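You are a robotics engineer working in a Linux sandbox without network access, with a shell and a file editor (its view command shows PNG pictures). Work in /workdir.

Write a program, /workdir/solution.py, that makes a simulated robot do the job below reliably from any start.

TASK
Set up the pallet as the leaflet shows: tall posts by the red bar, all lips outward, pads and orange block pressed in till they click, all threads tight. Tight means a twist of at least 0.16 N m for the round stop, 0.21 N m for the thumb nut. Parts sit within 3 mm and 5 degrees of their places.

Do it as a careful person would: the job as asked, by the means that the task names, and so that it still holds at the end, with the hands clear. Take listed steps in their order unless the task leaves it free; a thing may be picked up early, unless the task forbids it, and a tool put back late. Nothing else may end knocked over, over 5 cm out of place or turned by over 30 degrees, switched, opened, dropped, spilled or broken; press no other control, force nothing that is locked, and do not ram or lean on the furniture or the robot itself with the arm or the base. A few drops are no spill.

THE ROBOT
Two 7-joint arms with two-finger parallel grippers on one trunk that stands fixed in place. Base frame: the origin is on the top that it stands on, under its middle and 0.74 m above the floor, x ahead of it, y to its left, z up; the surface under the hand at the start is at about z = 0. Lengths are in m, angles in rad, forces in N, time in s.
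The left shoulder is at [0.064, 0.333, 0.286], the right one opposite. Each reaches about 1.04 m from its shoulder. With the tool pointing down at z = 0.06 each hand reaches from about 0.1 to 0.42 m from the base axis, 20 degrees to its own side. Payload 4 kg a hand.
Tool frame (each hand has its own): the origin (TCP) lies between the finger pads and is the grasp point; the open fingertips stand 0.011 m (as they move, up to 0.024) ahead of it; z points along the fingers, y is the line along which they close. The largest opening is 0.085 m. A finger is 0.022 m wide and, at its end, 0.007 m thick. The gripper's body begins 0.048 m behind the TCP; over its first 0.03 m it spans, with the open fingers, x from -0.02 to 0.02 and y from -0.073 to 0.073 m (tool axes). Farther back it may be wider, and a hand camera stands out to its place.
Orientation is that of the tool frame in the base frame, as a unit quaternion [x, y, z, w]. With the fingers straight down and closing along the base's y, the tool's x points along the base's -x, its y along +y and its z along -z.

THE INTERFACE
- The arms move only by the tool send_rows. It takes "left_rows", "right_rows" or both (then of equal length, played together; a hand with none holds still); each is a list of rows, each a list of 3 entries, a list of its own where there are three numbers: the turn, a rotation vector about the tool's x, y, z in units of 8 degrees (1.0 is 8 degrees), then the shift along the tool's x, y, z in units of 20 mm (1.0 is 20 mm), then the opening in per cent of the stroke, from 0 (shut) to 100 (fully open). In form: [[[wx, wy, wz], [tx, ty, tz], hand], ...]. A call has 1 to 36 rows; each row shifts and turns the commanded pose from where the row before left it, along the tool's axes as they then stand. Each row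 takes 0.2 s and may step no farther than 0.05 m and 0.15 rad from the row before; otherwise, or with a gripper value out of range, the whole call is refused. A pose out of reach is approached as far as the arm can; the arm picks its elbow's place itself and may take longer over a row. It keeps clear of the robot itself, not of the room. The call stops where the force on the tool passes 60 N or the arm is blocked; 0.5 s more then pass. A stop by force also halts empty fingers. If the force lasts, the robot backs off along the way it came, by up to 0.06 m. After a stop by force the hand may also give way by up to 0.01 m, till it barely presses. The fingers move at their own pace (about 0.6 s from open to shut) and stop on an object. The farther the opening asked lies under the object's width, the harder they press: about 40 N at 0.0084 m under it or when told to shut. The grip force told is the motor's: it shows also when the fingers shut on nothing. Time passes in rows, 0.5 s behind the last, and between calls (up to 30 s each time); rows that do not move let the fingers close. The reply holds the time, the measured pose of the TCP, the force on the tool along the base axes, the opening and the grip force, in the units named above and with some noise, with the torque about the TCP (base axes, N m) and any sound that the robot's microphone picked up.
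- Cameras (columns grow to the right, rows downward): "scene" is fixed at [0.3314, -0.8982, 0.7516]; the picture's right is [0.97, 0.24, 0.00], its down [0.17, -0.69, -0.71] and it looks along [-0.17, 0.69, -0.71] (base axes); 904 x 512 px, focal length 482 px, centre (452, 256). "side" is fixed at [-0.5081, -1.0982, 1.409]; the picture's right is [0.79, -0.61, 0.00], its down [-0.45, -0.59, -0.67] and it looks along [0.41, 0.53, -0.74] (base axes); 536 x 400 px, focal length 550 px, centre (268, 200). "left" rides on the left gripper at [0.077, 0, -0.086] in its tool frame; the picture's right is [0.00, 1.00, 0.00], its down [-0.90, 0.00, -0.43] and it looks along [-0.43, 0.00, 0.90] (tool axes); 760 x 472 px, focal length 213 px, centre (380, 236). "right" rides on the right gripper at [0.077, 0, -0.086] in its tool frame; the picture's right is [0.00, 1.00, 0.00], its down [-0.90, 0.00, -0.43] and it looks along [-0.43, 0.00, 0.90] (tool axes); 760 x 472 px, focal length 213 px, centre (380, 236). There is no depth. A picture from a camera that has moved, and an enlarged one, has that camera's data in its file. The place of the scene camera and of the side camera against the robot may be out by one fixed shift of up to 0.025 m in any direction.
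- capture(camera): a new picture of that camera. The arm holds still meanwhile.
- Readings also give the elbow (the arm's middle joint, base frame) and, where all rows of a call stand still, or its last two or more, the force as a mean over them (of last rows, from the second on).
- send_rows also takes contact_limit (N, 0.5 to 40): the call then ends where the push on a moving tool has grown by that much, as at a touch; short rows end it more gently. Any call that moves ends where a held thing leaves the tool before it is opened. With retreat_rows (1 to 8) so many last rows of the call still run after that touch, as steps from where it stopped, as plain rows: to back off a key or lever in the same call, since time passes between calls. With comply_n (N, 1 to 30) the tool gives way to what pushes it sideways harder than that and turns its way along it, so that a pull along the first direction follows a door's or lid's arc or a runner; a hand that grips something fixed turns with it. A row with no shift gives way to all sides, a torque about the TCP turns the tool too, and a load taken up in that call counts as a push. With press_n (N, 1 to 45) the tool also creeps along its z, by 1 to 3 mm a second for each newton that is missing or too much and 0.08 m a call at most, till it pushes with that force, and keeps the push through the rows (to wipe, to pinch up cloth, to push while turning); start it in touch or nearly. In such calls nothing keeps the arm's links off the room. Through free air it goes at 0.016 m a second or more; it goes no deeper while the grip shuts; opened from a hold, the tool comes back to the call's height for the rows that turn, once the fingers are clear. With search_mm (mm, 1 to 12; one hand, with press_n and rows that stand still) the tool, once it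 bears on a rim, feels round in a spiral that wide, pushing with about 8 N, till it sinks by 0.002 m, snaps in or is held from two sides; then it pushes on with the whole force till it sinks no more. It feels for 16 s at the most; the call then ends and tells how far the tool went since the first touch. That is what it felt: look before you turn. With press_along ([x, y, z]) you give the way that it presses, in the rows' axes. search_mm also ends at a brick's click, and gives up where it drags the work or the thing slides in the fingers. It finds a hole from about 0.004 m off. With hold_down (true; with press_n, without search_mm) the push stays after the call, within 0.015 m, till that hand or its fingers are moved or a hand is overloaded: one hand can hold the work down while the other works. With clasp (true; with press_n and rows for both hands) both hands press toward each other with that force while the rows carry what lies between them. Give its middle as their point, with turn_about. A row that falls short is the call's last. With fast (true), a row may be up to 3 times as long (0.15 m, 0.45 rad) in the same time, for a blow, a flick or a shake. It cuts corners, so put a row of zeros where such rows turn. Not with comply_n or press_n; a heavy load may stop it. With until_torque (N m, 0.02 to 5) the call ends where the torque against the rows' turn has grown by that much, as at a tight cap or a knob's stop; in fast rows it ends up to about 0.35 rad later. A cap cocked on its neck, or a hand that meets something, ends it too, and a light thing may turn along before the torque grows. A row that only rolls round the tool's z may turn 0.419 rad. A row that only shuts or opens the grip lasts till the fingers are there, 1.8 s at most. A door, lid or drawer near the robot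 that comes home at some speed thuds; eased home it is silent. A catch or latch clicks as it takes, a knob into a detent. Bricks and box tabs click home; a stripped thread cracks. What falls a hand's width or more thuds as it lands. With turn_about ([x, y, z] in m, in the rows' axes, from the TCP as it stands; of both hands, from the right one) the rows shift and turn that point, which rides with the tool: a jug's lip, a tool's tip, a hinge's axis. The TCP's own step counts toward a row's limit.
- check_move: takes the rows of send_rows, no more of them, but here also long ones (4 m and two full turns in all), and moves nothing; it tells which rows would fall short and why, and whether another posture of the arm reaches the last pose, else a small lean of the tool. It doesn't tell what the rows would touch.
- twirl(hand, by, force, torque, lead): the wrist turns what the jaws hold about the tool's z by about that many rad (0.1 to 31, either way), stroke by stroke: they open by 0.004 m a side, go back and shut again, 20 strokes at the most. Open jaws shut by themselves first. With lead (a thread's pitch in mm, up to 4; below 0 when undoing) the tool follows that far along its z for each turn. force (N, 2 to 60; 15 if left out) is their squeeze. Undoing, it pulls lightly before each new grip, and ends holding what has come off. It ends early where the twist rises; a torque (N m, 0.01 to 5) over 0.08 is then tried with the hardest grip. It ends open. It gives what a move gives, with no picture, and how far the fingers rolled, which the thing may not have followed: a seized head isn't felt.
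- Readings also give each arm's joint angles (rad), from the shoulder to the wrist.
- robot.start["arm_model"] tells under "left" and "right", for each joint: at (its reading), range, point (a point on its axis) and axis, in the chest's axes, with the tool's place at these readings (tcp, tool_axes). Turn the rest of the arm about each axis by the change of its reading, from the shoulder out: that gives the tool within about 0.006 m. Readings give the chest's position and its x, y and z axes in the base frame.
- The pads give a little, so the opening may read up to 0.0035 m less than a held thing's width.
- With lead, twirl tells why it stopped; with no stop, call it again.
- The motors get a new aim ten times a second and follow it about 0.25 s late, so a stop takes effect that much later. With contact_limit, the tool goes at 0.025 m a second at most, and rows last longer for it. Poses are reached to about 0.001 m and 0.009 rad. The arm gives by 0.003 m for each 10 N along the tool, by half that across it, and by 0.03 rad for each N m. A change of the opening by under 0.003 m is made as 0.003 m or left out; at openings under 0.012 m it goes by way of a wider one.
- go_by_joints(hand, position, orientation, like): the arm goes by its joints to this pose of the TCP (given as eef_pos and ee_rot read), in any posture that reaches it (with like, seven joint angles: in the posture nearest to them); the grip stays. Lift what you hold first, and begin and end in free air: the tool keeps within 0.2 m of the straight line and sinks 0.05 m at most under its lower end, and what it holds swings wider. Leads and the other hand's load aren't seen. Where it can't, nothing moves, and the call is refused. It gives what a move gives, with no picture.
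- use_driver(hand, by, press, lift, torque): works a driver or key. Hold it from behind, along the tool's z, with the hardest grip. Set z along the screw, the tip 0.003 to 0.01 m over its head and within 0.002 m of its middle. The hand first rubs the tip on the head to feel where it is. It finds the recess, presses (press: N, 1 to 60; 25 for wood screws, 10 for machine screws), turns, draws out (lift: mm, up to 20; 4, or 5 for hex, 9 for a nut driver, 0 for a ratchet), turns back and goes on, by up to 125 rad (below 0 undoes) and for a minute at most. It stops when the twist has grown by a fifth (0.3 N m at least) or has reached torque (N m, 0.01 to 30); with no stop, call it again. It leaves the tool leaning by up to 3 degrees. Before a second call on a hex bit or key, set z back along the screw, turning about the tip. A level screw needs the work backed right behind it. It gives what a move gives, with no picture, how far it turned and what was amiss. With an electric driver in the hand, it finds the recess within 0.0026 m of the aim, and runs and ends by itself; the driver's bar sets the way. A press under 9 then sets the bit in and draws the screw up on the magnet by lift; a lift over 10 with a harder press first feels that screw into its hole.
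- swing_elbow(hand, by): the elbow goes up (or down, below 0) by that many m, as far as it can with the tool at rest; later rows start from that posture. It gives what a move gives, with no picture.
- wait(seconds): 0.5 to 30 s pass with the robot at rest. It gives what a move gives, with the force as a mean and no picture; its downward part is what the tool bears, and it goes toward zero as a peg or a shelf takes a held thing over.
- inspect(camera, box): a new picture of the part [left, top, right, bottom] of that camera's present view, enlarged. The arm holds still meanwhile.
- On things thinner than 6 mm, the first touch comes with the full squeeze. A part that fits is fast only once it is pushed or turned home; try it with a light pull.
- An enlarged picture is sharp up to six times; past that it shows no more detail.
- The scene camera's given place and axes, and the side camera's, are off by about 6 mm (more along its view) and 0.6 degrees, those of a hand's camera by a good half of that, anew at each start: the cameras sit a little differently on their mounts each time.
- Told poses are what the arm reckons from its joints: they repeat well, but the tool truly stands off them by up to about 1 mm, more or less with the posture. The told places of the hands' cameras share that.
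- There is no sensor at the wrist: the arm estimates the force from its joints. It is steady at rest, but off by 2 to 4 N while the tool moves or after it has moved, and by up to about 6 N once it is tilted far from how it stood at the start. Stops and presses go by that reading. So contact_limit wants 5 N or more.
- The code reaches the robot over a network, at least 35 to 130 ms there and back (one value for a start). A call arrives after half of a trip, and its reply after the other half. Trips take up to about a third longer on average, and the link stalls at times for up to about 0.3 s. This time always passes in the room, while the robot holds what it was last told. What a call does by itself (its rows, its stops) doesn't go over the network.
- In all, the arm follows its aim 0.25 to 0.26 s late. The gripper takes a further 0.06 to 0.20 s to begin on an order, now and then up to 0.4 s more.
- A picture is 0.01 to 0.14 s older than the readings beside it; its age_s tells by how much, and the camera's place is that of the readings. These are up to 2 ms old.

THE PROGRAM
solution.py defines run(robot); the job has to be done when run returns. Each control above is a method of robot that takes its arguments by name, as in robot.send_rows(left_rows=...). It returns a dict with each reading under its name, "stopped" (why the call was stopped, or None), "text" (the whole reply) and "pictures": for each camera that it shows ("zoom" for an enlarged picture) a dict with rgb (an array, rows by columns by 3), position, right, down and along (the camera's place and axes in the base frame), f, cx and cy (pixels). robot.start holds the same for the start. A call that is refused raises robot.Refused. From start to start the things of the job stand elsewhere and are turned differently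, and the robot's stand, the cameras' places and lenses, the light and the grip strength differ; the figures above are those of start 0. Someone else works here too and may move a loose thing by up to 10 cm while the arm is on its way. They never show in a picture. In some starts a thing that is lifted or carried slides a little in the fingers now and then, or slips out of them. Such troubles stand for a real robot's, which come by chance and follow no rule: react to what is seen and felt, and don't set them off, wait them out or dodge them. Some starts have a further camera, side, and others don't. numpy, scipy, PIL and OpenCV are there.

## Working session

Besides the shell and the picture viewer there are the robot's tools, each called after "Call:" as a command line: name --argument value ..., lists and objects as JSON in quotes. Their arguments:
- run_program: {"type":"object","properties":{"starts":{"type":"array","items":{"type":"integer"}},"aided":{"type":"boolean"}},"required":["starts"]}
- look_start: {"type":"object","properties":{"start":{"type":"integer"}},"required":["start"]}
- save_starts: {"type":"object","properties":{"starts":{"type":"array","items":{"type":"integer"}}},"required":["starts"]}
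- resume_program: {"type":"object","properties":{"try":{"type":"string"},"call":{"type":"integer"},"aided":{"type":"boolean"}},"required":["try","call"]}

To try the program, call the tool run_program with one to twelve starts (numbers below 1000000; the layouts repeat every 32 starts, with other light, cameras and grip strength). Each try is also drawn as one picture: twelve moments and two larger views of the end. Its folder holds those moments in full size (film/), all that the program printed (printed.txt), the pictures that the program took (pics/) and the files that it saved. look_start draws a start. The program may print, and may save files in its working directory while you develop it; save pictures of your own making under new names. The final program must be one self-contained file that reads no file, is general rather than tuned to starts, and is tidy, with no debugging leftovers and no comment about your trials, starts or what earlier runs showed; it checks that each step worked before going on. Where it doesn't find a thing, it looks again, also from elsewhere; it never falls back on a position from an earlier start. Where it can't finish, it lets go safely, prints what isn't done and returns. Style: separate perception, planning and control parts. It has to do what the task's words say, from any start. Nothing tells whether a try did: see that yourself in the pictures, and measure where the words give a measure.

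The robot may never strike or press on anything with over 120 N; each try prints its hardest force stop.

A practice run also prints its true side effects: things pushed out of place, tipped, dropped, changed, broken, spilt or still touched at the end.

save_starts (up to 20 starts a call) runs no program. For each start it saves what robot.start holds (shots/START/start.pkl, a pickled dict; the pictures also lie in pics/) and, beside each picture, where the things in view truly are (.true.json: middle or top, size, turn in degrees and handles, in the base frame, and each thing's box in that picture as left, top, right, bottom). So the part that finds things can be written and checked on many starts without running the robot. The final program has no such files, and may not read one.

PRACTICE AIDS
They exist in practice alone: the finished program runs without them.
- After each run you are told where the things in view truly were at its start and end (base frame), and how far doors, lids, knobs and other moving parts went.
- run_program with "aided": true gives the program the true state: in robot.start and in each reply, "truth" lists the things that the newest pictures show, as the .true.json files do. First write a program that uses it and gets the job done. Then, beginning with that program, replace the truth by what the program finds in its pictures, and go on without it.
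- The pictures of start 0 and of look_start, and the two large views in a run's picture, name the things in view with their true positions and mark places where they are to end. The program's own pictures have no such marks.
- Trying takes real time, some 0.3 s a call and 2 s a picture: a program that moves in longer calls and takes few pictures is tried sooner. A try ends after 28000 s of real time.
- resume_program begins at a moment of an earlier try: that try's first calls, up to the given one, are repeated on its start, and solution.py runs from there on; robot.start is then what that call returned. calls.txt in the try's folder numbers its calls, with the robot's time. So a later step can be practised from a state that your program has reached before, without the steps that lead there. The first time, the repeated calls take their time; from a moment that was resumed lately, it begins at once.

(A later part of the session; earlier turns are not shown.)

```bash
cd /workdir && cat src/31_locate.py src/32_scene.py src/33_find.py src/40_space.py src/41_stance.py
```

```text
class Patch:
    """A small picture, aimed straight at a place, of how well each pixel speaks for a colour."""

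    def __init__(self, view, shape, place, play, alike, cells=14):
        self.eye, self.cell = view.eye, shape.radius / cells
        self.axes = frame(place - view.eye, view.pose[:3, 1])
        self.range = np.linalg.norm(place - view.eye)
        self.half, self.margin = cells + 3, int(play / self.cell) + 2
        steps = (np.arange(2 * (2 * (self.half + self.margin) + 1)) / 2 - self.half - self.margin - 0.25) * self.cell
        points = place + steps[None, :, None] * self.axes[:, 0] + steps[:, None, None] * self.axes[:, 1]
        pixels = view.project(points)[0]
        evidence = 2 * view.sample(view.mask(shape.colour), pixels) - 1
        flat = points.reshape(-1, 3)
        evidence[alike.hide(self.eye + 4 * (flat - self.eye), self.eye).reshape(evidence.shape) & (evidence > 0)] = 0
        evidence[~view.sees(flat).reshape(evidence.shape)] = 0
        self.evidence = cv2.resize(evidence, None, fx=0.5, fy=0.5, interpolation=cv2.INTER_AREA)

    def flat(self, points):
        local = (points - self.eye) @ self.axes
        return local[..., :2] / local[..., 2:] * self.range / self.cell

    def scores(self, hulls, shifts):
        """The evidence within the outline of the hulls, for each of the shifts of flat()."""
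        stencil = np.zeros((2 * self.half + 1,) * 2, np.uint8)
        for hull in hulls:
            outline = cv2.convexHull(np.round((self.flat(hull) + self.half) * 16).astype(np.int32))
            cv2.fillConvexPoly(stencil, outline, 1, shift=4)
        sums = cv2.matchTemplate(self.evidence, stencil.astype(np.float32), cv2.TM_CCORR)
        cell = np.clip(np.round(shifts).astype(int) + self.margin, 0, 2 * self.margin)
        return sums[cell[:, 1], cell[:, 0]] * self.cell ** 2


def likely_poses(shape, views, place, orientations, play, alike, count):
    """The poses near a place, among the given orientations, whose outlines take in most of the colour."""
    patches = [Patch(view, shape, place, 1.6 * play, alike) for view in views]
    steps = np.linspace(-play, play, 2 * min(int(play / patches[0].cell), 7) + 1)
    places = place + np.stack(np.meshgrid(steps, steps, steps), -1).reshape(-1, 3)
    shifts = [patch.flat(places) for patch in patches]
    hulls = [corners - shape.middle for corners in shape.solids.grown(-0.4 * patches[0].cell).corners()]
    found = []
    for R in orientations:
        turned = [hull @ R.T + place for hull in hulls]
        total = sum(patch.scores(turned, shift) for patch, shift in zip(patches, shifts))
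        total[places[:, 2] + ((shape.corners - shape.middle) @ R[2]).min() < -2.5 * MM] = -1
        best = total.argmax()
        found.append((total[best], pose(places[best] - R @ shape.middle, R)))
    poses = []
    for _, T in sorted(found, key=lambda item: -item[0]):
        if all(shape.difference(T, other)[1] > 0.45 for other in poses):
            poses.append(T)
        if len(poses) == count:
            break
    return poses


def ground_grid(low, high, cell, z=0.0):
    xs, ys = (np.arange(a, b, cell) for a, b in zip(low, high))
    return np.stack(np.broadcast_arrays(xs[:, None], ys[None], z), -1)


def find_bench(views):
    """The bench's frame: its green top gives the place, and the beige walls on two sides the way round."""
    cell, grid = 0.01, ground_grid((-1.5, -1.5), (1.501, 1.501), 0.01)
    points = grid.reshape(-1, 3)
    green = np.max([np.where(view.sees(points), view.sample(view.mask("bench"), view.project(points)[0]), -1)
                    for view in views], 0).reshape(grid.shape[:2])
    evidence = np.where(green < 0, 0, 1.15 * green - 0.15).astype(np.float32)
    found = []
    for yaw in np.radians(np.arange(-90, 90, 1.5)):
        turned = cv2.warpAffine(evidence, cv2.getRotationMatrix2D((150, 150), -np.degrees(yaw), 1), evidence.shape)
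        sums = cv2.blur(turned, tuple(int(round(2 * half / cell)) | 1 for half in BENCH[::-1]))
        best = np.unravel_index(sums.argmax(), sums.shape)
        found.append((sums[best], turn(Z, yaw) @ pose(grid[best])))
    bench = max(found, key=lambda item: item[0])[1]

    around = ground_grid(-BENCH - 0.3, BENCH + 0.3, 0.03).reshape(-1, 3)
    beyond = np.abs(around[:, :2]) - BENCH
    around = around[(beyond.max(1) > 0.07) & (beyond.min(1) < 0)]
    walled = np.where((around[:, :2] > BENCH).any(1), 1, -1)
    around = apply(bench, around)
    votes = 0
    for view in views:
        greenness, warmth, _ = view.sample(view.tint(), view.project(around)[0]).T
        votes += (view.sees(around) * (greenness < -0.1) * walled * np.clip(warmth - 0.07, -0.1, 0.1)).sum()
    return bench if votes > 0 else bench @ turn(Z, np.pi)


@dataclass(eq=False)
class Thing:
    """Something on the bench; base is what it has been mounted on."""
    kind: str
    shape: Shape
    pose: np.ndarray
    score: float = 1.0
    base: "Thing" = None

    @property
    def middle(self):
        return apply(self.pose, self.shape.middle[None])[0]

    @property
    def solids(self):
        return self.shape.solids.moved(self.pose)

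    @property
    def bulk(self):
        return self.shape.bulk.moved(self.pose)

    @property
    def corners(self):
        return apply(self.pose, self.shape.corners)


class Scene:
    """All that is known about the room.

    doubt is how far the bench may be off, and unexplored the height that unknown things may reach up to.
    """

    def __init__(self, arms):
        self.arms, self.things = arms, []
        self.trunk = trunk_solids([arm.kinematics.shoulder for arm in arms])
        self.bench, self.doubt, self.unexplored = np.eye(4), 0.035, 0.27

    def of_kind(self, kind):
        return [thing for thing in self.things if thing.kind == kind]

    @property
    def deck(self):
        return self.of_kind("deck")[0]

    def move(self, thing, T):
        """Gives a thing a new pose, and takes along what is mounted on it."""
        for other in self.things:
            if other.base is thing:
                self.move(other, T @ inverse(thing.pose) @ other.pose)
        thing.pose = T

    def missing(self):
        return [name for name, kind in KINDS.items() for _ in range(kind.count - len(self.of_kind(name)))]

    def bulk(self, *without):
        return joined(thing.bulk for thing in self.things if thing not in without)

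    def screens(self, *without):
        """What the things surely hide from view."""
        return joined(thing.solids for thing in self.things if thing not in without).grown(-MM)

    def coloured(self, colour):
        return joined(thing.solids for thing in self.things if thing.shape.colour == colour)

    def robot(self):
        """The robot as it now stands in the way of the cameras."""
        return self.trunk + joined(arm.links() + hand(arm.gap).moved(arm.tool) for arm in self.arms)

    def space(self, arm, *without, parked=False):
        top = box((*-BENCH - 0.03, -0.1), (*BENCH + 0.03, self.unexplored), 1)
        others = joined((other.parked() if parked else other).bulk() for other in self.arms if other is not arm)
        return Space(arm, top.moved(self.bench), ROOM.grown(self.doubt).moved(self.bench) + self.trunk + others + self.bulk(*without))

    def around(self, place, radius, cell=0.005):
        ground = self.ground(cell, 0.01)
        return ground[np.linalg.norm((ground - place)[:, :2], axis=1) < radius]

    def ground(self, cell, border=0.0):
        """Places on the bench that the arms can get at."""
        cells = apply(self.bench, ground_grid(border - BENCH, BENCH - border, cell).reshape(-1, 3))
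        reach = np.min([np.linalg.norm((cells - arm.kinematics.shoulder)[:, :2], axis=1) for arm in self.arms], 0)
        return cells[(reach < 0.8) & (self.trunk.distance(cells) > 0)]


def colour_shares(colours, points, views, scene, anywhere=False):
    """In what share of the views that show a point before the bench it has each colour, and how many do."""
    totals, count = np.zeros((len(colours), len(points)), np.float32), np.zeros(len(points), np.float32)
    screens = (BINS.moved(scene.bench) + joined(thing.bulk for thing in scene.of_kind("leaflet"))).grown(8 * MM)
    top = box((*0.015 - BENCH, -MM), (*BENCH - 0.015, 0), 1).moved(scene.bench)
    for view in views:
        pixels, depth = view.project(points)
        seen = np.flatnonzero(view.inside(pixels) & (depth > 0.02))
        columns, rows = np.round(pixels[seen]).astype(int).T
        clear = ((view.cover(top) | anywhere) & ~view.cover(screens + view.screens.grown(4 * MM)))[rows, columns]
        count[seen[clear]] += 1
        rows, columns = rows[clear], columns[clear]
        for total, colour in zip(totals, colours):
            alike = view.cover(scene.coloured(colour).grown(3 * MM))[rows, columns]
            total[seen[clear]] += view.mask(colour)[rows, columns] * np.where(alike, 0.45, 1)
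    return totals / np.maximum(count, 1), count


def sweep(shape, z, levels, views, scene):
    """Finds a large level thing by laying its sections at some heights over the bench, turned every way."""
    cell, reach = 0.01, int(shape.radius / 0.01) + 4
    grid = ground_grid(-BENCH, BENCH, cell)
    points = np.concatenate([apply(scene.bench, grid.reshape(-1, 3)) + level * Z for level in levels])
    (share,), count = colour_shares([shape.colour], points, views, scene, anywhere=True)
    evidence = np.where(count > 0, ramp(share, 0.3, 0.8) - 0.5, 0)
    evidence[scene.bulk().distance(points) < cell] = -0.5
    around = ground_grid([-reach * cell] * 2, [(reach + 0.5) * cell] * 2, cell)
    yaws = np.arange(0, 2 * np.pi / shape.folds, 0.06)
    scores = np.zeros((len(yaws),) + grid.shape[:2])
    for score, yaw in zip(scores, yaws):
        for level, layer in zip(levels, evidence.reshape((-1,) + score.shape)):
            away = shape.solids.moved(pose(z * Z, rot(yaw * Z))).distance(around + level * Z)
            stencil = np.where(away < 0.5 * cell, 1, np.where((away > cell) & (away < 3 * cell), -0.5, 0))
            score += cv2.filter2D(layer, -1, stencil, borderType=cv2.BORDER_CONSTANT)
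    k, *where = np.unravel_index(scores.argmax(), scores.shape)
    return scene.bench @ pose(grid[tuple(where)] + z * Z, rot(yaws[k] * Z))


def find_large(kind, views, scene):
    """The likeliest pose of the leaflet, the deck or a tray."""
    shape, z, levels = LARGE[kind]
    T = sweep(shape, z, levels, views, scene)
    starts = [T, T @ turn(Z, np.pi)] if shape.folds == 1 else [T]
    if kind == "leaflet":
        starts = [max(starts, key=lambda start: start[:3, 1] @ scene.bench[:3, 0])]
    views = [view for view in views if view.sees(apply(T, shape.points[::5])).mean() > 0.1]
    return max((Thing(kind, shape, *fit(shape, start, views, (20, 12, 8, 5, 3), LEVEL, others=scene.screens(), doubt=2 * MM))
                for start in starts), key=by_score)


def by_score(thing):
    return thing.score


@dataclass(eq=False)
class Spot:
    """A place where something of a colour seems to lie, and the close views of it."""
    colour: str
    place: np.ndarray
    views: list = field(default_factory=list)


def find_spots(kinds, ground, views, scene, spare):
    """The largest lumps of those parts' colours over the ground that no known thing accounts for."""
    colours = [SHAPES[kind].colour for kind in kinds]
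    sizes = {SHAPES[kind].colour: SHAPES[kind].radius for kind in sorted(kinds, key=lambda kind: -SHAPES[kind].radius)}
    points = (ground[:, None] + np.arange(0.005, 0.07, 0.008)[:, None] * Z).reshape(-1, 3)
    shares, seen = colour_shares(list(sizes), points, views, scene)
    spots = []
    for (colour, size), share in zip(sizes.items(), shares):
        weights = ramp(share * seen / (seen + 1), 0.45, 0.65) * (points[:, 2] < 0.02 + 1.3 * size)
        inner = np.flatnonzero(weights)
        inner = inner[(scene.bulk() + scene.trunk).distance(points[inner]) > (8 if colour == "cream" else 2) * MM]
        near = cKDTree(points[inner]).query_ball_point(points[inner], size + 3 * MM)
        left = weights[inner]
        for _ in range(colours.count(colour) + spare if len(inner) else 0):
            lump = max(near, key=lambda members: left[members].sum())
            if left[lump].sum() < 0.4 * (size / 0.01) ** 2:
                break
            spots.append(Spot(colour, np.average(points[inner[lump]], 0, left[lump])))
            left = left * (np.linalg.norm((points[inner] - spots[-1].place)[:, :2], axis=1) > size + 8 * MM)
    return spots


@functools.cache
def all_ways_up(shape):
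    """Orientations that cover every way in which a shape can lie."""
    ups = unit([up for up in itertools.product((0, 1, -1), repeat=3) if any(up)])
    kept = np.zeros((0, 4, 4))
    for up in sorted(ups, key=np.count_nonzero):
        for T in turn(Z, circle(20)) @ pose(axes=frame(up, np.eye(3)[np.abs(up).argmin()]).T):
            if not (angle_between((T @ shape.twins(48))[:, None], kept) < 0.2).any():
                kept = np.concatenate([kept, T[None]])
    return kept[:, :3, :3]


def at_rest(thing, views, scene):
    """Sets a part exactly level if it lies flat on the bench or on a tray."""
    shape, T = thing.shape, thing.pose
    up = T[2, :3] * (np.abs(T[2, :3]) > 0.7)
    if not shape.folds and abs(T[2, 2]) < 0.7:
        up = T[2, :3] * (1, 1, 0)
    if unit(up) @ T[2, :3] < np.cos(0.14):
        return thing
    R = rot(np.cross(T[:3, :3] @ unit(up), Z)) @ T[:3, :3]
    level = pose(thing.middle - R @ shape.middle, R)
    foot = apply(level, shape.corners)[:, 2].min()
    floor = min(FLOORS, key=lambda z: abs(z - foot))
    if abs(floor - foot) < 2 * MM:
        level = shifted(level, (floor - foot) * Z)
    level, score = fit(shape, level, views, (1.5, 1, 0.7), LEVEL, others=scene.screens(thing))
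    return replace(thing, pose=level, score=score) if score > thing.score - 0.05 else thing


def recognise(spot, kinds, scene):
    """Which of those kinds of part lies at a spot, and how."""
    alike, others, found = scene.coloured(spot.colour), scene.screens(), []

    def fitted(kind, T, reaches):
        thing = Thing(kind, SHAPES[kind], *fit(SHAPES[kind], T, spot.views[:4], reaches, others=others))
        return replace(thing, score=thing.score - 0.3 * ramp(thing.corners[:, 2].min(), -3 * MM, -8 * MM))

    for kind in kinds:
        shape = SHAPES[kind]
        play, reaches = min(0.006 + 0.35 * shape.radius, 0.022), np.array([4, 3, 1.8, 1.1]) * min(shape.radius / 0.02, 1.2)
        starts = likely_poses(shape, spot.views[:4], spot.place, all_ways_up(shape), play, alike, 8)
        best = max((fitted(kind, T, reaches) for T in starts), key=by_score)
        flips = [best.pose @ pose(shape.middle - R @ shape.middle, R) for R in rot(np.pi * np.array([0 * X, X, Y, Z]))]
        tried = [fitted(kind, T, (2.5, 1.5, 1, 0.7)) for T in flips]
        log("   flips", kind, [round(float(t.score), 2) for t in tried])
        found += tried
    return at_rest(max(found, key=by_score), spot.views, scene)


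def gone(thing, view, scene):
    """Whether a view shows that a thing is no longer where it was."""
    points = thing.solids.grown(-2.5 * MM).skin(max(thing.shape.radius / 6, 3 * MM))
    seen = view.sees(points) & ~(scene.screens(thing).grown(3 * MM) + view.screens.grown(4 * MM)).hide(points, view.eye)
    if seen.mean() < 0.4 or np.linalg.norm(thing.middle - view.eye) > 0.45:
        return False
    return view.sample(view.mask(thing.shape.colour), view.project(points[seen])[0]).mean() < 0.35


def track(thing, view, scene, slack, axes=np.eye(3), reach=4):
    """Fits a thing to one close view, from where it is thought to be."""
    reaches = [step for step in (12, 8, 6, 4, 3, 2, 1.2, 0.8, 0.6) if step <= reach]
    return fit(thing.shape, thing.pose, [view], reaches, slack, axes, scene.screens(thing).grown(MM), 0.15 * MM)


# =============================================================================
# Planning
# =============================================================================

SWIVELS = (0, 0.35, -0.35, 0.7, -0.7, 1.05, -1.05)
BALLS = np.array([(link, share, radius) for link, radius, shares in ((0, 0.06, np.linspace(0.42, 1, 6)),
                                                                     (1, 0.053, np.linspace(0.15, 1, 7)),
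                                                                     (2, 0.048, (0.15, 0.3))) for share in shares])


class Space:
    """Where one arm can go among the obstacles."""

    def __init__(self, arm, floor, standing):
        self.arm, self.kinematics, self.standing, self.obstacles = arm, arm.kinematics, standing, floor + standing

    def hand_room(self, tools, points, floor=True):
        """For each tool pose, how far the points that ride with the tool keep from the obstacles."""
        obstacles = self.obstacles if floor else self.standing
        rooms = [obstacles.distance(apply(tools[k:k + 400].astype(np.float32), points.astype(np.float32)), 0.03).min(1)
                 for k in range(0, len(tools), 400)]
        return np.concatenate(rooms) if rooms else np.zeros(0)

    def arm_room(self, q):
        """For each posture, how far the links keep from the obstacles, and the hand from the upper arm."""
        joints, tool = self.kinematics.joints(q)
        chain = np.concatenate([joints[:, [1, 3, 5]], tool[:, None, :3, 3]], 1)
        link, share = BALLS[:, 0].astype(int), BALLS[:, 1, None]
        balls = chain[:, link] * (1 - share) + chain[:, link + 1] * share
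        room = (self.obstacles.distance(balls, 0.12) - BALLS[:, 2]).min(1)
        corners = apply(tool, rectangle(0.15, 0.14, -0.08, (0.02, 0))) - chain[:, :1]
        corners = np.concatenate([corners, tool[:, None, :3, 3] - chain[:, :1]], 1)
        upper = (chain[:, 1] - chain[:, 0])[:, None]
        along = np.clip((corners * upper).sum(2) / (upper ** 2).sum(2), 0, 1)[..., None]
        return np.minimum(room, np.linalg.norm(corners - along * upper, axis=2).min(1) - 0.06)

    def strain(self, q, room):
        """The cost of postures that come near the joints' ends or the obstacles."""
        play = self.kinematics.play(q)
        return np.where((play > 0.05) & (room > 0.012), 1.5 * ramp(play, 0.3, 0) ** 2 + 2 * ramp(room, 0.05, 0.01), np.inf)

    def postures(self, tools, exact=True, swivels=SWIVELS):
        """The best posture for each tool pose, and its cost (infinite where there is none)."""
        best, costs = np.zeros((len(tools), 7)), np.full(len(tools), np.inf)
        wrist = tools[:, :3, 3] - self.kinematics.hand * tools[:, :3, 2]
        span = np.linalg.norm(wrist - self.kinematics.shoulder, axis=1)
        within = (span > 0.24) & (span < 0.735)
        for swivel in swivels:
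            todo = np.flatnonzero(within & (costs > 0.3 + 0.6 * abs(swivel)))
            q = self.kinematics.guess(tools[todo], swivel)
            ok = self.kinematics.play(q) > (0 if exact else 0.1)
            todo, q = todo[ok], q[ok]
            if exact and len(todo):
                q, ok = self.kinematics.follow(q, tools[todo], 4)
                todo, q = todo[ok], q[ok]
            if len(todo):
                cost = self.strain(q, self.arm_room(q)) + 0.6 * abs(swivel)
                better = cost < costs[todo]
                best[todo[better]], costs[todo[better]] = q[better], cost[better]
        return best, costs

    def glide(self, q, tools):
        """Follows the tool through poses as rows would: the postures reached, as far as they are sound."""
        reached = []
        for tool in tools:
            (q,), (ok,) = self.kinematics.follow(q[None], tool[None])
            if not ok or self.arm_room(q[None])[0] < 0.008:
                break
            reached.append(q)
        return reached

    def _room_along(self, a, b, points):
        q = np.linspace(a, b, int(np.abs(b - a).max() / 0.03) + 2)
        return np.minimum(self.arm_room(q), self.hand_room(self.kinematics.forward(q), points))

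    def path(self, goal, points, rng):
        """Postures that lead clear of everything from the arm's own to the goal, or None."""
        ends = np.array([self.arm.q, goal])
        tools = self.kinematics.forward(ends)
        at_ends = np.minimum(self.arm_room(ends), self.hand_room(tools, points))

        def free(a, b):
            room = self._room_along(a, b, points)
            away = np.abs(np.linspace(a, b, len(room))[:, None] - ends).max(2)
            return (room > np.minimum((at_ends - 2 * MM + 0.04 * away).min(1), 0.022)).all()

        if free(*ends):
            return [goal]
        for height in (0.05, 0.12, 0.2):
            raised, ok = self.kinematics.follow(ends, shifted(tools, height * Z), 8)
            way = [ends[0], *raised[ok], goal]
            if all(free(a, b) for a, b in zip(way, way[1:])):
                return self._shortened(way, free)
        trees = [[(end, None)] for end in ends]
        low, high = self.kinematics.limits.T + [[0.1], [-0.1]]
        for k in range(1500):
            aim = np.clip(ends[0] + rng.random() * (goal - ends[0]) + rng.normal(0, 0.3 + k / 800, 7), low, high)
            first = self._grow(trees[k % 2], aim, free, 1)
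            second = self._grow(trees[1 - k % 2], first[0], free, 20)
            if second[0] is first[0]:
                halves = [self._branch(node) for node in ((first, second) if k % 2 == 0 else (second, first))]
                return self._shortened(halves[0][::-1] + halves[1][1:], free)
        return None

    @staticmethod
    def _grow(tree, aim, free, steps):
        node = min(tree, key=lambda item: np.abs(item[0] - aim).sum())
        for _ in range(steps):
            far = np.abs(aim - node[0]).max()
            q = aim if far < 0.5 else node[0] + (aim - node[0]) * 0.5 / far
            if node[0] is aim or not free(node[0], q):
                break
            node = (q, node)
            tree.append(node)
        return node

    @staticmethod
    def _branch(node):
        postures = []
        while node:
            postures.append(node[0])
            node = node[1]
        return postures

    @staticmethod
    def _shortened(way, free):
        kept, k = [], 0
        while k < len(way) - 1:
            k = next((j for j in range(len(way) - 1, k + 1, -1) if free(way[k], way[j])), k + 1)
            kept.append(way[k])
        return kept


def stances(scene, arm, targets, earlier, distance, rng, variety=0.0, without=()):
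    """Postures, with their worth, from which the hand's camera adds most to what earlier views show of the targets."""
    def sharpness(eye):
        return np.minimum(1.15 * distance / np.linalg.norm(targets - eye, axis=1), 1) ** 2

    screens = scene.screens(*without)
    known = [(view, view.sees(targets) * ~screens.hide(targets, view.eye) * sharpness(view.eye)) for view in earlier]
    need = np.prod([1 - 0.7 * seen for _, seen in known] + [np.ones(len(targets))], 0) + 1e-6
    count = 1500
    aims = targets[rng.choice(len(targets), count, p=need / need.sum())]
    lean = rng.uniform(0, 0.9, (count, 1)) * unit(rng.normal(size=(count, 3)) * (1, 1, 0))
    axes = rot(lean) @ rot(rng.uniform(-np.pi, np.pi, (count, 1)) * Z) @ np.diag([-1., 1, -1])
    tools = pose(aims - axes @ (CAMERA[:3, 3] + distance * unit((-0.25, 0, 1))), axes)
    space = scene.space(arm, parked=True)
    tools = tools[(np.abs(apply(inverse(scene.bench), tools[:, :3, 3])[:, :2]) < BENCH + 0.03).all(1)]
    tools = tools[space.hand_room(tools, hand_skin(85, 0.02)) > 0.025]
    postures, costs = space.postures(tools, swivels=SWIVELS[:3])
    costs += 0.25 * np.abs(postures - arm.q).max(1)
    screens += scene.trunk + joined(other.parked().links() for other in scene.arms if other is not arm)
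    own_hand, rated = hand(arm.gap)[:-3], []
    for k in np.flatnonzero(costs < 2.2)[:200]:
        camera = tools[k] @ CAMERA
        eye, local = camera[:3, 3], apply(inverse(camera), targets)
        gain = (np.abs(local[:, :2]) < local[:, 2:] * (1.6, 1.0)).all(1) * sharpness(eye)
        gain *= ~(screens + own_hand.moved(tools[k]) + replace(arm, q=postures[k]).links()[:2]).hide(targets, eye)
        for view, seen in known:
            apart = np.linalg.norm(unit(targets - eye) - unit(targets - view.eye), axis=1)
            gain *= 1 - seen * (0.5 + 0.4 * ramp(apart, 0.7, 0))
            gain *= 1 - variety * ramp(angle_between(camera, view.pose), 2, 0)
        rated.append((gain.sum() * np.exp(-0.3 * costs[k]), k))
    return [(worth, arm, postures[k]) for worth, k in sorted(rated, reverse=True)[:5] if worth > 0]
```

```bash
cd /workdir && cat src/42_grasp.py src/50_control.py src/51_survey.py
```

```text
DOWN = np.diag([-1.0, 1, -1])
SLACK_MM = 10
BACK_OFF, RISE = 0.05, 0.065


@dataclass
class Grasps:
    """Poses of the tool in a part's frame, with the width between the fingers (mm) and how poor the hold is."""
    poses: np.ndarray
    widths: np.ndarray
    costs: np.ndarray

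    def __getitem__(self, which):
        return Grasps(self.poses[which], self.widths[which], self.costs[which])


def tip_places(contact, axes, floors, offset):
    """The best places for the fingertips (mm) on the contact points, for each way of keeping off the floors."""
    reach = np.abs(contact).max() + 14
    tips = ground_grid((offset - 14, -reach), (offset + 14.1, reach), 1 + (reach > 30)).reshape(-1, 3)[:, [0, 2, 1]]
    local = (contact @ axes)[None] - tips[:, None]
    inside = np.minimum(11 - np.abs(local[..., 0]), np.minimum(-local[..., 2], local[..., 2] + 33))
    cover, bite = ramp(inside, 0, 3), inside.max(1)
    middle = cover @ contact / np.maximum(cover.sum(1), 1e-6)[:, None]
    costs = (3 * ramp(bite, 7, 1.5) ** 2 + 1.2 * (1 - cover.sum(1) / cover.sum(1).max()) ** 2
             + np.abs(middle[:, 0]) / 25 - middle[:, 2] / 100 + np.where(bite < 2.5, np.inf, 0))
    ends = np.stack([(tips + side * 11 * X) @ axes.T for side in (1, -1)])
    clear = [level - (ends @ normal).max(0) for normal, level in floors if normal @ axes[:, 2] > 0.45]
    chosen = set()
    for needs in itertools.product((-np.inf, -2, 2.3), repeat=len(clear)):
        fits = np.all([room >= need for room, need in zip(clear, needs)] + [np.isfinite(costs)], 0)
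        if fits.any():
            chosen.add(np.where(fits, costs + (0.2 if offset else 0.01) * np.abs(tips[:, 0] - offset), np.inf).argmin())
    return [(tips[k] @ axes.T, costs[k]) for k in sorted(chosen)]


@functools.cache
def grasps_for(name):
    """A part's grasps: each of its pinches, come at from all round the closing axis."""
    kind, found = KINDS[name], []
    for axis, width, middle, breadth, height in kind.pinches:
        pinch = pose(middle * MM, frame(X if abs(axis[2]) else Z, axis))
        contact = np.array([(u, 0, v) for u in np.linspace(-breadth, breadth, 2 * int(breadth / 3) + 1)
                            for v in np.linspace(-height, height, 15)])
        corners = apply(inverse(pinch), kind.shape.corners) / MM
        floors = [(normal, (corners @ normal).max()) for normal in (X, -X, Z, -Z)]
        if middle[2] and corners[:, 2].min() < -middle[2] - 1:
            floors.append((-Z, middle[2]))
        near_part = np.concatenate([hand_skin(width + SLACK_MM, 0.004), fingers(width * MM)[[4, 9]].skin(0.004)])
        for step in range(24 if kind.shape.folds == 1 else 13):
            axes = rot(step * np.pi / 12 * Y) @ DOWN
            for offset in (0, 0.36 * max(breadth, 11), -0.36 * max(breadth, 11))[:1 if step % 6 else 3]:
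                for tip, cost in tip_places(contact, axes, floors, offset):
                    tool = pinch @ pose(tip * MM - fingertip(width * MM) * axes[:, 2], axes)
                    for either in (tool, tool @ turn(Z, np.pi)):
                        if kind.shape.solids.distance(apply(either, near_part)).min() > 2 * MM:
                            found.append((either, width, cost))
    return Grasps(*map(np.array, zip(*found)))


def set_down(name, place):
    """The poses in which a part can be left at a place on the bench, and how shaky each is."""
    shape, options = SHAPES[name], []
    for up, shaky in KINDS[name].rests:
        axes = frame(up, np.eye(3)[np.abs(up).argmin()]).T
        for yaw in circle(8 if shape.folds or not up[2] else 1):
            R = rot(yaw * Z) @ axes
            options.append((pose(place - R @ shape.middle * (1, 1, 0) - (shape.corners @ R[2]).min() * Z, R), shaky))
    return options


def free_places(scene, thing, count):
    """Roomy places on the bench, in easy reach, the best first."""
    ground = scene.ground(0.02, 0.09)
    room = (scene.bulk(thing) + scene.trunk).distance(ground + 0.012 * Z, 0.13)
    reach = np.array([np.linalg.norm((ground - arm.kinematics.shoulder)[:, :2], axis=1) for arm in scene.arms])
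    worth = (20 * room - 4 * np.abs(reach - 0.45).min(0) - np.abs(reach - 0.45).max(0)
             - np.linalg.norm(ground - thing.middle, axis=1) - 3 * ramp(apply(inverse(scene.bench), ground)[:, 0], 0.1, 0.3))
    worth[room < min(thing.shape.radius + 0.02, 0.05)] = -np.inf
    places = []
    while len(places) < count and np.isfinite(worth.max()):
        places.append(ground[worth.argmax()])
        away = np.linalg.norm(ground - places[-1], axis=1)
        worth = np.where(away < 0.07, -np.inf, worth - 0.5 * ramp(away, 0.3, 0))
    return places


@dataclass
class Reach:
    """How an arm gets at a part: the tool's pose there, and its postures when drawn back and when raised."""
    arm: Arm
    tool: np.ndarray
    drawn_back: np.ndarray
    raised: np.ndarray


class Stop:
    """A pose that a part may have on its way, and what it costs each arm to hold it there with each grasp."""

    def __init__(self, spaces, shape, T, grasps, cost=0.0, fussy=0.5, drop=0.0, rise=RISE, rough=False):
        self.spaces, self.pose, self.grasps, self.cost, self.rise = spaces, T, grasps, cost, rise
        tools = (T @ shape.twins(12 if rough else 24))[:, None] @ grasps.poses
        self.tools, costs = tools, np.full((len(spaces),) + tools.shape[:2], np.inf)
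        lean = np.arccos(np.clip(-tools[..., 2, 2], -1, 1))
        for width in np.unique(grasps.widths).tolist():
            where = np.nonzero((lean < 1.06) & (grasps.widths == width))
            skin = hand_skin(width + SLACK_MM, 0.011 if rough else 0.005, width)
            lift = np.maximum(1.7 * MM - apply(tools[where], skin[ConvexHull(skin).vertices])[..., 2].min(1), 0)
            tools[where] = shifted(tools[where], lift[:, None] * Z)
            where, lift = tuple(index[lift <= drop] for index in where), lift[lift <= drop]
            arms = np.array([space.postures(tools[where], False, SWIVELS[:3] if rough else SWIVELS)[1] for space in spaces])
            for space, own, total in zip(spaces, arms, costs):
                room = np.zeros(len(own))
                room[np.isfinite(own)] = space.hand_room(tools[where][np.isfinite(own)], skin, floor=False)
                total[where] = (own + np.where(room > 1.2 * MM, 2 * ramp(room, 6 * MM, MM) ** 2, np.inf) + 0.4 * lift / MM
                                + fussy * (lean[where] / 0.8) ** 2 + 1.5 * ramp(lean[where], 0.8, 1.05))
        self.options = costs

    @property
    def costs(self):
        return self.options.min(1)

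    def reach(self, arm, grasp):
        """Checks the best way for that arm and grasp in full; strikes it out and gives None if it fails."""
        space, width = self.spaces[arm], int(self.grasps.widths[grasp])
        twin = self.options[arm, :, grasp].argmin()
        tool = self.tools[twin, grasp]
        back = tool @ pose(np.linspace(0, -BACK_OFF, 7)[:, None] * Z)
        up = shifted(tool, np.linspace(0, self.rise, 9)[:, None] * Z)
        if (space.hand_room(back, hand_skin(width + SLACK_MM, 0.004), floor=False).min() > MM
                and space.hand_room(up, hand_skin(width, 0.004), floor=False).min() > MM):
            for swivel in SWIVELS:
                (q,), (cost,) = space.postures(tool[None], swivels=(swivel,))
                ways = [space.glide(q, line[::2]) if cost < 2.5 else [] for line in (back, up)]
                if [len(way) for way in ways] == [4, 5]:
                    return Reach(space.arm, tool, ways[0][-1], ways[1][-1])
        self.options[arm, twin, grasp] = np.inf
        return None


REGRASP = 4.0


class Route:
    """Plans how a part gets to its seat, if need be by setting it down and taking it anew."""

    def __init__(self, scene, thing, seat, shunned=()):
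        """Without a seat, the part is only to be cleared out of the way."""
        self.scene, self.thing, self.seat = scene, thing, seat
        self.kind, self.grasps = KINDS[thing.kind], grasps_for(thing.kind)
        self.spaces = [scene.space(arm, thing, parked=True) for arm in scene.arms]
        self.places, self.stops, self.values = free_places(scene, thing, 12), [], np.zeros(0)
        self.goal = self._goal(self.grasps) if seat is not None else None
        self.start = Stop(self.spaces, thing.shape, thing.pose, self.grasps, drop=0.4 * MM)
        for arm, tool in shunned:
            alike = ramp(angle_between(self.start.tools, tool), 1.0, 0.2) * (np.linalg.norm(tool[:3, 3] - thing.middle) < 0.06)
            self.start.options[scene.arms.index(arm)] += 3 * alike

    def _goal(self, grasps):
        return Stop(self.spaces, self.thing.shape, self.seat, grasps, fussy=self.kind.fussy, rise=RISE + self.kind.entry * MM / 2)

    def _stop(self, T, shaky, grasps):
        drop = 5 * MM if shaky < 1 else MM
        return Stop(self.spaces, self.thing.shape, T, grasps, shaky + REGRASP, drop=drop, rough=True)

    def _widen(self, count):
        """Takes more places to set the part down into account, and finds what remains to be done from each."""
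        self.stops += [self._stop(T, shaky, self.grasps) for place in self.places[:count]
                       for T, shaky in set_down(self.thing.kind, place)]
        self.places = self.places[count:]
        self.values = np.array([np.inf if self.goal else stop.cost for stop in self.stops])
        for _ in range(3 if self.goal else 0):
            onward = self._onward().min(0) + self.grasps.costs
            self.values = np.array([stop.cost + (stop.costs + onward).min() for stop in self.stops])

    def _onward(self):
        """For each stop and, last, the seat: the cost of bringing the part there with each grasp, and on."""
        last = self.goal.costs if self.goal else np.full(self.start.costs.shape, np.inf)
        return np.array([stop.costs + value for stop, value in zip(self.stops, self.values)] + [last])

    def first_leg(self):
        """How to pick the part up: the reach, the grasp, and the cost of the whole route; None if there is none."""
        for count, good in ((0, 1.9 * REGRASP), (3, 7 * REGRASP), (9, np.inf)):
            self._widen(count)
            for _ in range(300):
                totals = self._onward() + self.start.costs + self.grasps.costs
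                k, arm, grasp = np.unravel_index(totals.argmin(), totals.shape)
                if not totals.min() < good:
                    break
                pick = self.start.reach(arm, grasp)
                if pick and (self.stops + [self.goal])[k].reach(arm, grasp):
                    log("plan", pick.arm.side, "direct" if k == len(self.stops) else eul(self.stops[k].pose), "cost", totals.min().round(1),
                        "grasp", eul(self.grasps.poses[grasp]), self.grasps.costs[grasp].round(1), "pick", self.start.costs[arm, grasp].round(1))
                    self.next = k
                    return pick, self.grasps[[grasp]], totals.min()
        return None

    def second_leg(self, arm, held, aside=False):
        """Where to take the part as it is now held: the reach, and whether that is at the seat."""
        index = self.scene.arms.index(arm)

        def choices():
            if self.goal and self.next == len(self.stops) and not aside:
                yield self._goal(held), True
            for count in (0 if self.stops else 3, 9):
                self._widen(count)
                for k in np.argsort(np.minimum(self.values, 99) + [stop.costs[index].min() for stop in self.stops]
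                                    - 99 * (np.arange(len(self.stops)) == self.next) * (not aside)):
                    yield self._stop(self.stops[k].pose, self.stops[k].cost - REGRASP, held), False

        for stop, is_seat in choices():
            while np.isfinite(stop.costs[index, 0]):
                reach = stop.reach(index, 0)
                if reach:
                    return reach, is_seat
        return None, False


def plan_turning(scene, thing, seat):
    """How to screw a part down from above: the arm, its posture, the tool on the seated part, and the stroke."""
    kind, step, best = KINDS[thing.kind], np.pi / 12, (0, None)
    width, top = kind.pinches[0][1], kind.shape.corners[:, 2].max()
    level = top - min(0.72 * top, 0.024) + fingertip(width * MM)
    tools = seat @ pose(level * Z, rot(-circle(24)[:, None] * Z) @ DOWN)
    for arm in scene.arms:
        space = scene.space(arm, thing, parked=True)
        skin = hand_skin(width + 16, 0.004, width)
        room = np.minimum(space.hand_room(tools, skin), space.hand_room(shifted(tools, 0.012 * Z), skin))
        postures, costs = space.postures(shifted(tools, 0.012 * Z))
        for first in np.flatnonzero(np.isfinite(costs)):
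            arc = (first + np.arange(13)) % 24
            arc = arc[:np.append(room[arc] > 2.5 * MM, False).argmin()]
            way = space.glide(postures[first], tools[arc])
            stroke = min((len(way) - 2) * step, 2.5, 2.5 - abs(way[-1][6]) + len(way) * step) if way else 0
            raised = space.glide(postures[first], shifted(tools[first], np.array([0.03, 0.06])[:, None] * Z))
            worth = stroke - 0.4 * costs[first] - 0.2 * abs(way[len(way) // 2][6]) + 2 if stroke > 0.4 else 0
            if worth > best[0] and len(raised) == 2:
                best = worth, (arm, raised[-1], tools[first], stroke)
    return best[1]


# =============================================================================
# Control
# =============================================================================

class Trouble(Exception):
    """A step did not go as planned."""


class Driver:
    """Moves the arms, takes their pictures, and keeps their state up to date."""

    def __init__(self, robot):
        self.robot, self.rng = robot, np.random.default_rng(0)
        start = robot.start
        self.arms = [Arm(side, Kinematics(start["arm_model"][side], np.array(start["chest position"]))) for side in SIDES]
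        self.scene = Scene(self.arms)
        self.asked = {arm: STROKE for arm in self.arms}
        self.mounts = {name: Mount() for name in start["pictures"]}
        self.heard, self.settled, self.working = "", True, None
        self._read(start)
        self.first_views = {name: self._view(name, picture) for name, picture in start["pictures"].items()}

    def _read(self, reply):
        for arm in self.arms:
            arm.q = np.array(reply[f"{arm.side}_joint angles"])
            arm.tool = pose(reply[f"{arm.side}_eef_pos"], Rotation.from_quat(reply[f"{arm.side}_ee_rot"]).as_matrix())
            arm.gap = reply[f"{arm.side}_finger_gap"]
            arm.force = np.array(reply.get(f"{arm.side}_mean force", reply[f"{arm.side}_force"]))
        self.heard += str(reply.get("heard", ""))
        self.settled = False
        return reply.get("stopped")

    def _view(self, camera, picture):
        screens = self.scene.robot()
        return View(picture, self.mounts[camera], screens[screens.distances(np.array([picture["position"]]))[:, 0] > 0.008])

    def settle(self):
        if not self.settled:
            self._read(self.robot.wait(seconds=0.5))
            self.settled = True

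    def pixels(self, arm, points):
        """Where points lie in the whole picture of a hand's camera."""
        lens = self.first_views[arm.side]
        local = apply(inverse(arm.tool @ CAMERA @ lens.mount.error), points)
        return lens.centre + lens.f * local[:, :2] / np.maximum(local[:, 2:], 0.01)

    def zoom(self, arm, pixels, spare=8):
        """An enlarged picture that takes in those pixels."""
        self.settle()
        size = self.first_views[arm.side].size
        low, high = np.clip(pixels.min(0) - spare, 0, size), np.clip(pixels.max(0) + spare, 0, size)
        half = size / 2 * max(((high - low) / size).max(), 1 / 6)
        middle = np.clip((low + high) / 2, half, size - half)
        corners = np.round(np.concatenate([middle - half, middle + half])).astype(int).tolist()
        return self._view(arm.side, self.robot.inspect(camera=arm.side, box=corners)["pictures"]["zoom"])

    def picture(self, arm, points):
        self.settle()
        return self.zoom(arm, self.pixels(arm, points))

    def row(self, arm, step=np.eye(4)):
        return [(Rotation.from_matrix(step[:3, :3]).as_rotvec() / np.radians(8)).tolist(), (step[:3, 3] / 0.02).tolist(),
                float(np.clip(100 * self.asked[arm] / STROKE, 0, 100))]

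    def rows_to(self, arm, target, speed, spin=0.12):
        count = max(np.linalg.norm((target - arm.tool)[:3, 3]) / (0.2 * speed), angle_between(arm.tool, target) / spin)
        way = between(arm.tool, target, np.linspace(0, 1, int(count) + 2))
        return [self.row(arm, step) for step in inverse(way[:-1]) @ way[1:]]

    def send(self, arm, rows, **options):
        """Plays the rows, and tells why they were stopped, if they were."""
        for k in range(0, len(rows), 36):
            stopped = self._read(self.robot.send_rows(**{f"{arm.side}_rows": rows[k:k + 36]}, **options))
            if stopped:
                return stopped
        return None

    def glide(self, arm, target, speed=0.1, **options):
        return self.send(arm, self.rows_to(arm, target, speed), **options)

    def grip(self, arm, gap):
        self.asked[arm] = gap
        self.send(arm, [self.row(arm)])

    def travel(self, arm, goal, points=None, without=()):
        """Goes by the joints to a posture, round whatever is in the way."""
        points = hand_skin(round(arm.gap / MM), 0.012) if points is None else points
        for _ in range(3):
            way = self.scene.space(arm, *without).path(goal, points, self.rng)
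            if way is None:
                break
            try:
                for posture in way:
                    self._hop(arm, posture)
                return
            except self.robot.Refused as refusal:
                log("refused", refusal)
        raise Trouble(f"no way for the {arm.side} arm")

    def _hop(self, arm, goal):
        """One straight move of the joints, halved till the tool keeps near its straight line."""
        tools = arm.kinematics.forward(np.linspace(arm.q, goal, 9))
        places = tools[:, :3, 3]
        if (np.linalg.norm(places - np.linspace(places[0], places[-1], 9), axis=1).max() > 0.08
                or places[:, 2].min() < places[[0, -1], 2].min() - 0.02 or np.abs(goal - arm.q)[:6].max() > 1.5):
            self._hop(arm, (arm.q + goal) / 2)
            return self._hop(arm, goal)
        stopped = self._read(self.robot.go_by_joints(
            hand=arm.side, position=places[-1].tolist(), like=goal.tolist(),
            orientation=Rotation.from_matrix(tools[-1, :3, :3]).as_quat().tolist()))
        log("hop", arm.side, "dq", np.abs(arm.q - goal).max().round(2), "dp", (np.linalg.norm(arm.tool[:3, 3] - places[-1]) * 1e3).round(1), stopped)
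        if stopped:
            raise Trouble(f"the {arm.side} arm was stopped: {stopped}")

    def take_turn(self, arm):
        """Gets the other arm out of this one's way."""
        for other in self.arms:
            if other is not arm and np.abs(other.q[:6] - PARKED).max() > 0.3:
                self.travel(other, other.parked().q)
        self.working = arm

    def stand(self, arms, targets, earlier, distance, **options):
        """Takes the camera of one of the arms to where it sees the targets well, and tells which."""
        choices = [choice for arm in arms for choice in stances(self.scene, arm, targets, earlier, distance, self.rng, **options)]
        for _, arm, posture in sorted(choices, key=lambda choice: -choice[0] * (1.6 if choice[1] is self.working else 1)):
            try:
                self.take_turn(arm)
                self.travel(arm, posture)
                self.settle()
                return arm
            except Trouble as trouble:
                log("stand", trouble)
        raise Trouble("no place to look from")


class Lookout:
    """Finds the things on the bench with the hands' cameras, and keeps the scene true."""

    def __init__(self, driver):
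        self.driver, self.scene = driver, driver.scene

    def survey(self):
        """Finds the room, the large things and then every part."""
        driver, scene = self.driver, self.scene
        scene.bench = find_bench(list(driver.first_views.values()))
        for arm in driver.arms:
            driver.glide(arm, shifted(arm.tool, max(scene.unexplored + 0.05 - arm.tool[2, 3], 0) * Z))
        ground, views = scene.ground(0.05, 0.04), []
        for arm in driver.arms:
            self._overlook([arm], ground, views, 3)
        scene.bench, scene.doubt = fit(BENCH_TOP, scene.bench, views, (40, 25, 15, 8), LEVEL, doubt=2 * MM)[0], 0.01
        self._add_large(["leaflet"], views)
        self._add_large(["deck"], views)
        scene.unexplored = 0.1
        self._calibrate(views)
        self._add_large(["pad board", "post holder"], views)
        self.complete(scene.ground(0.005, 0.01), views)

    def _overlook(self, arms, ground, views, count, distance=0.5):
        """Adds views of the ground from some places, each in enlarged quarters."""
        for _ in range(count):
            arm = self.driver.stand(arms, ground, views, distance)
            size = self.driver.first_views[arm.side].size
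            pixels = self.driver.pixels(arm, ground)
            pixels = pixels[((pixels > 0) & (pixels < size)).all(1)]
            quarters = (pixels > size / 2) @ (1, 2) * (np.ptp(pixels, axis=0) > 0.55 * size).any()
            views += [self.driver.zoom(arm, pixels[quarters == k], 25) for k in range(4) if (quarters == k).sum() > 4]

    def _add_large(self, kinds, views):
        for _ in range(4):
            while kinds:
                thing = max((find_large(kind, views, self.scene) for kind in kinds), key=lambda t: t.score * t.shape.radius)
                log("large", thing.kind, round(thing.score, 2), eul(thing.pose))
                if thing.score < 0.36:
                    break
                self.scene.things.append(thing)
                kinds.remove(thing.kind)
            if not kinds:
                return
            self._overlook(self.driver.arms, thing.corners[::4] * (1, 1, 0), views, 1)
            self._overlook(self.driver.arms, self.scene.ground(0.05, 0.04), views, 1)
        raise Trouble(f"the {kinds[0]} was not found")

    def _calibrate(self, views):
        """Learns how each hand's camera sits, from the deck as it looks from several sides."""
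        driver, deck = self.driver, self.scene.deck
        targets = apply(deck.pose, DECK.points[DECK.points[:, 2] > -MM][::12]) + MM * Z
        for arm in sorted(driver.arms, key=lambda arm: arm is not driver.working):
            close = []
            for _ in range(4):
                driver.stand([arm], targets, close, 0.26, variety=0.7)
                close.append(driver.picture(arm, deck.corners))
            deck.pose, score = fit(DECK, deck.pose, close, (9, 6, 4, 3, 2, 1.2, 0.8, 0.6), (0.02, 0.02, 0.7 * MM, 0.001, 0.001, 0.5),
                                   doubt=0.35 * MM, mount=driver.mounts[arm.side])
            log("calibrated", eul(deck.pose), round(score, 2), (twist_between(np.eye(4), driver.mounts[arm.side].error) * 1e3).round(1))
            if score < 0.6:
                raise Trouble("the deck does not look as it should")
            deck.pose = pose((*deck.pose[:2, 3], DECK_TOP), frame(Z, deck.pose[:3, 1]))
            views += close

    def complete(self, ground, views):
        """Finds the parts that are missing from the scene: on that ground, then anywhere."""
        scene = self.scene
        scene.unexplored = 0.1
        for attempt in range(6):
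            spots = find_spots(scene.missing(), ground, views, scene, attempt)
            log("spots", [(s.colour, (s.place * 1e3).round().astype(int).tolist()) for s in spots])
            self._study(spots)
            for spot in spots:
                self._identify(spot)
                views += spot.views
            if not scene.missing():
                scene.unexplored = 0
                return
            if attempt:
                ground = scene.ground(0.005, 0.01)
            self._overlook(self.driver.arms, ground[::len(ground) // 300 + 1], views, 2, 0.4)
        raise Trouble(f"not found: {', '.join(scene.missing())}")

    def _study(self, spots):
        """Takes close views of each spot from several sides."""
        for _ in range(4 + len(spots)):
            wanted = [spot for spot in spots if len(spot.views) < 3]
            if not wanted:
                break
            earlier = [view for spot in wanted for view in spot.views]
            arm = self.driver.stand(self.driver.arms, np.array([spot.place for spot in wanted]), earlier, 0.3)
            eye = (arm.tool @ CAMERA)[:3, 3]
            screens = self.scene.screens() + self.scene.robot()
            screens = screens[screens.distances(eye[None])[:, 0] > 0.008]
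            for spot in spots:
                size = max(shape.radius for shape in SHAPES.values() if shape.colour == spot.colour)
                around = spot.place + np.concatenate([ring(size, 0, 8), [size * Z, 0 * Z]])
                pixels = self.driver.pixels(arm, around)
                if (len(spot.views) < 5 and np.linalg.norm(spot.place - eye) < 0.42 and screens.hide(around, eye).mean() < 0.35
                        and self.driver.first_views[arm.side].inside(pixels).mean() > 0.7):
                    spot.views.append(self.driver.zoom(arm, pixels))

    def _identify(self, spot):
        kinds = [kind for kind in dict.fromkeys(self.scene.missing()) if SHAPES[kind].colour == spot.colour]
        if kinds and len(spot.views) >= 2:
            thing = recognise(spot, kinds, self.scene)
            log("found", thing.kind, round(thing.score, 2), eul(thing.pose), [v.number for v in spot.views])
            if thing.score > 0.5 and self.scene.bulk().distance(thing.middle[None])[0] > 0:
                self.scene.things.append(thing)
```

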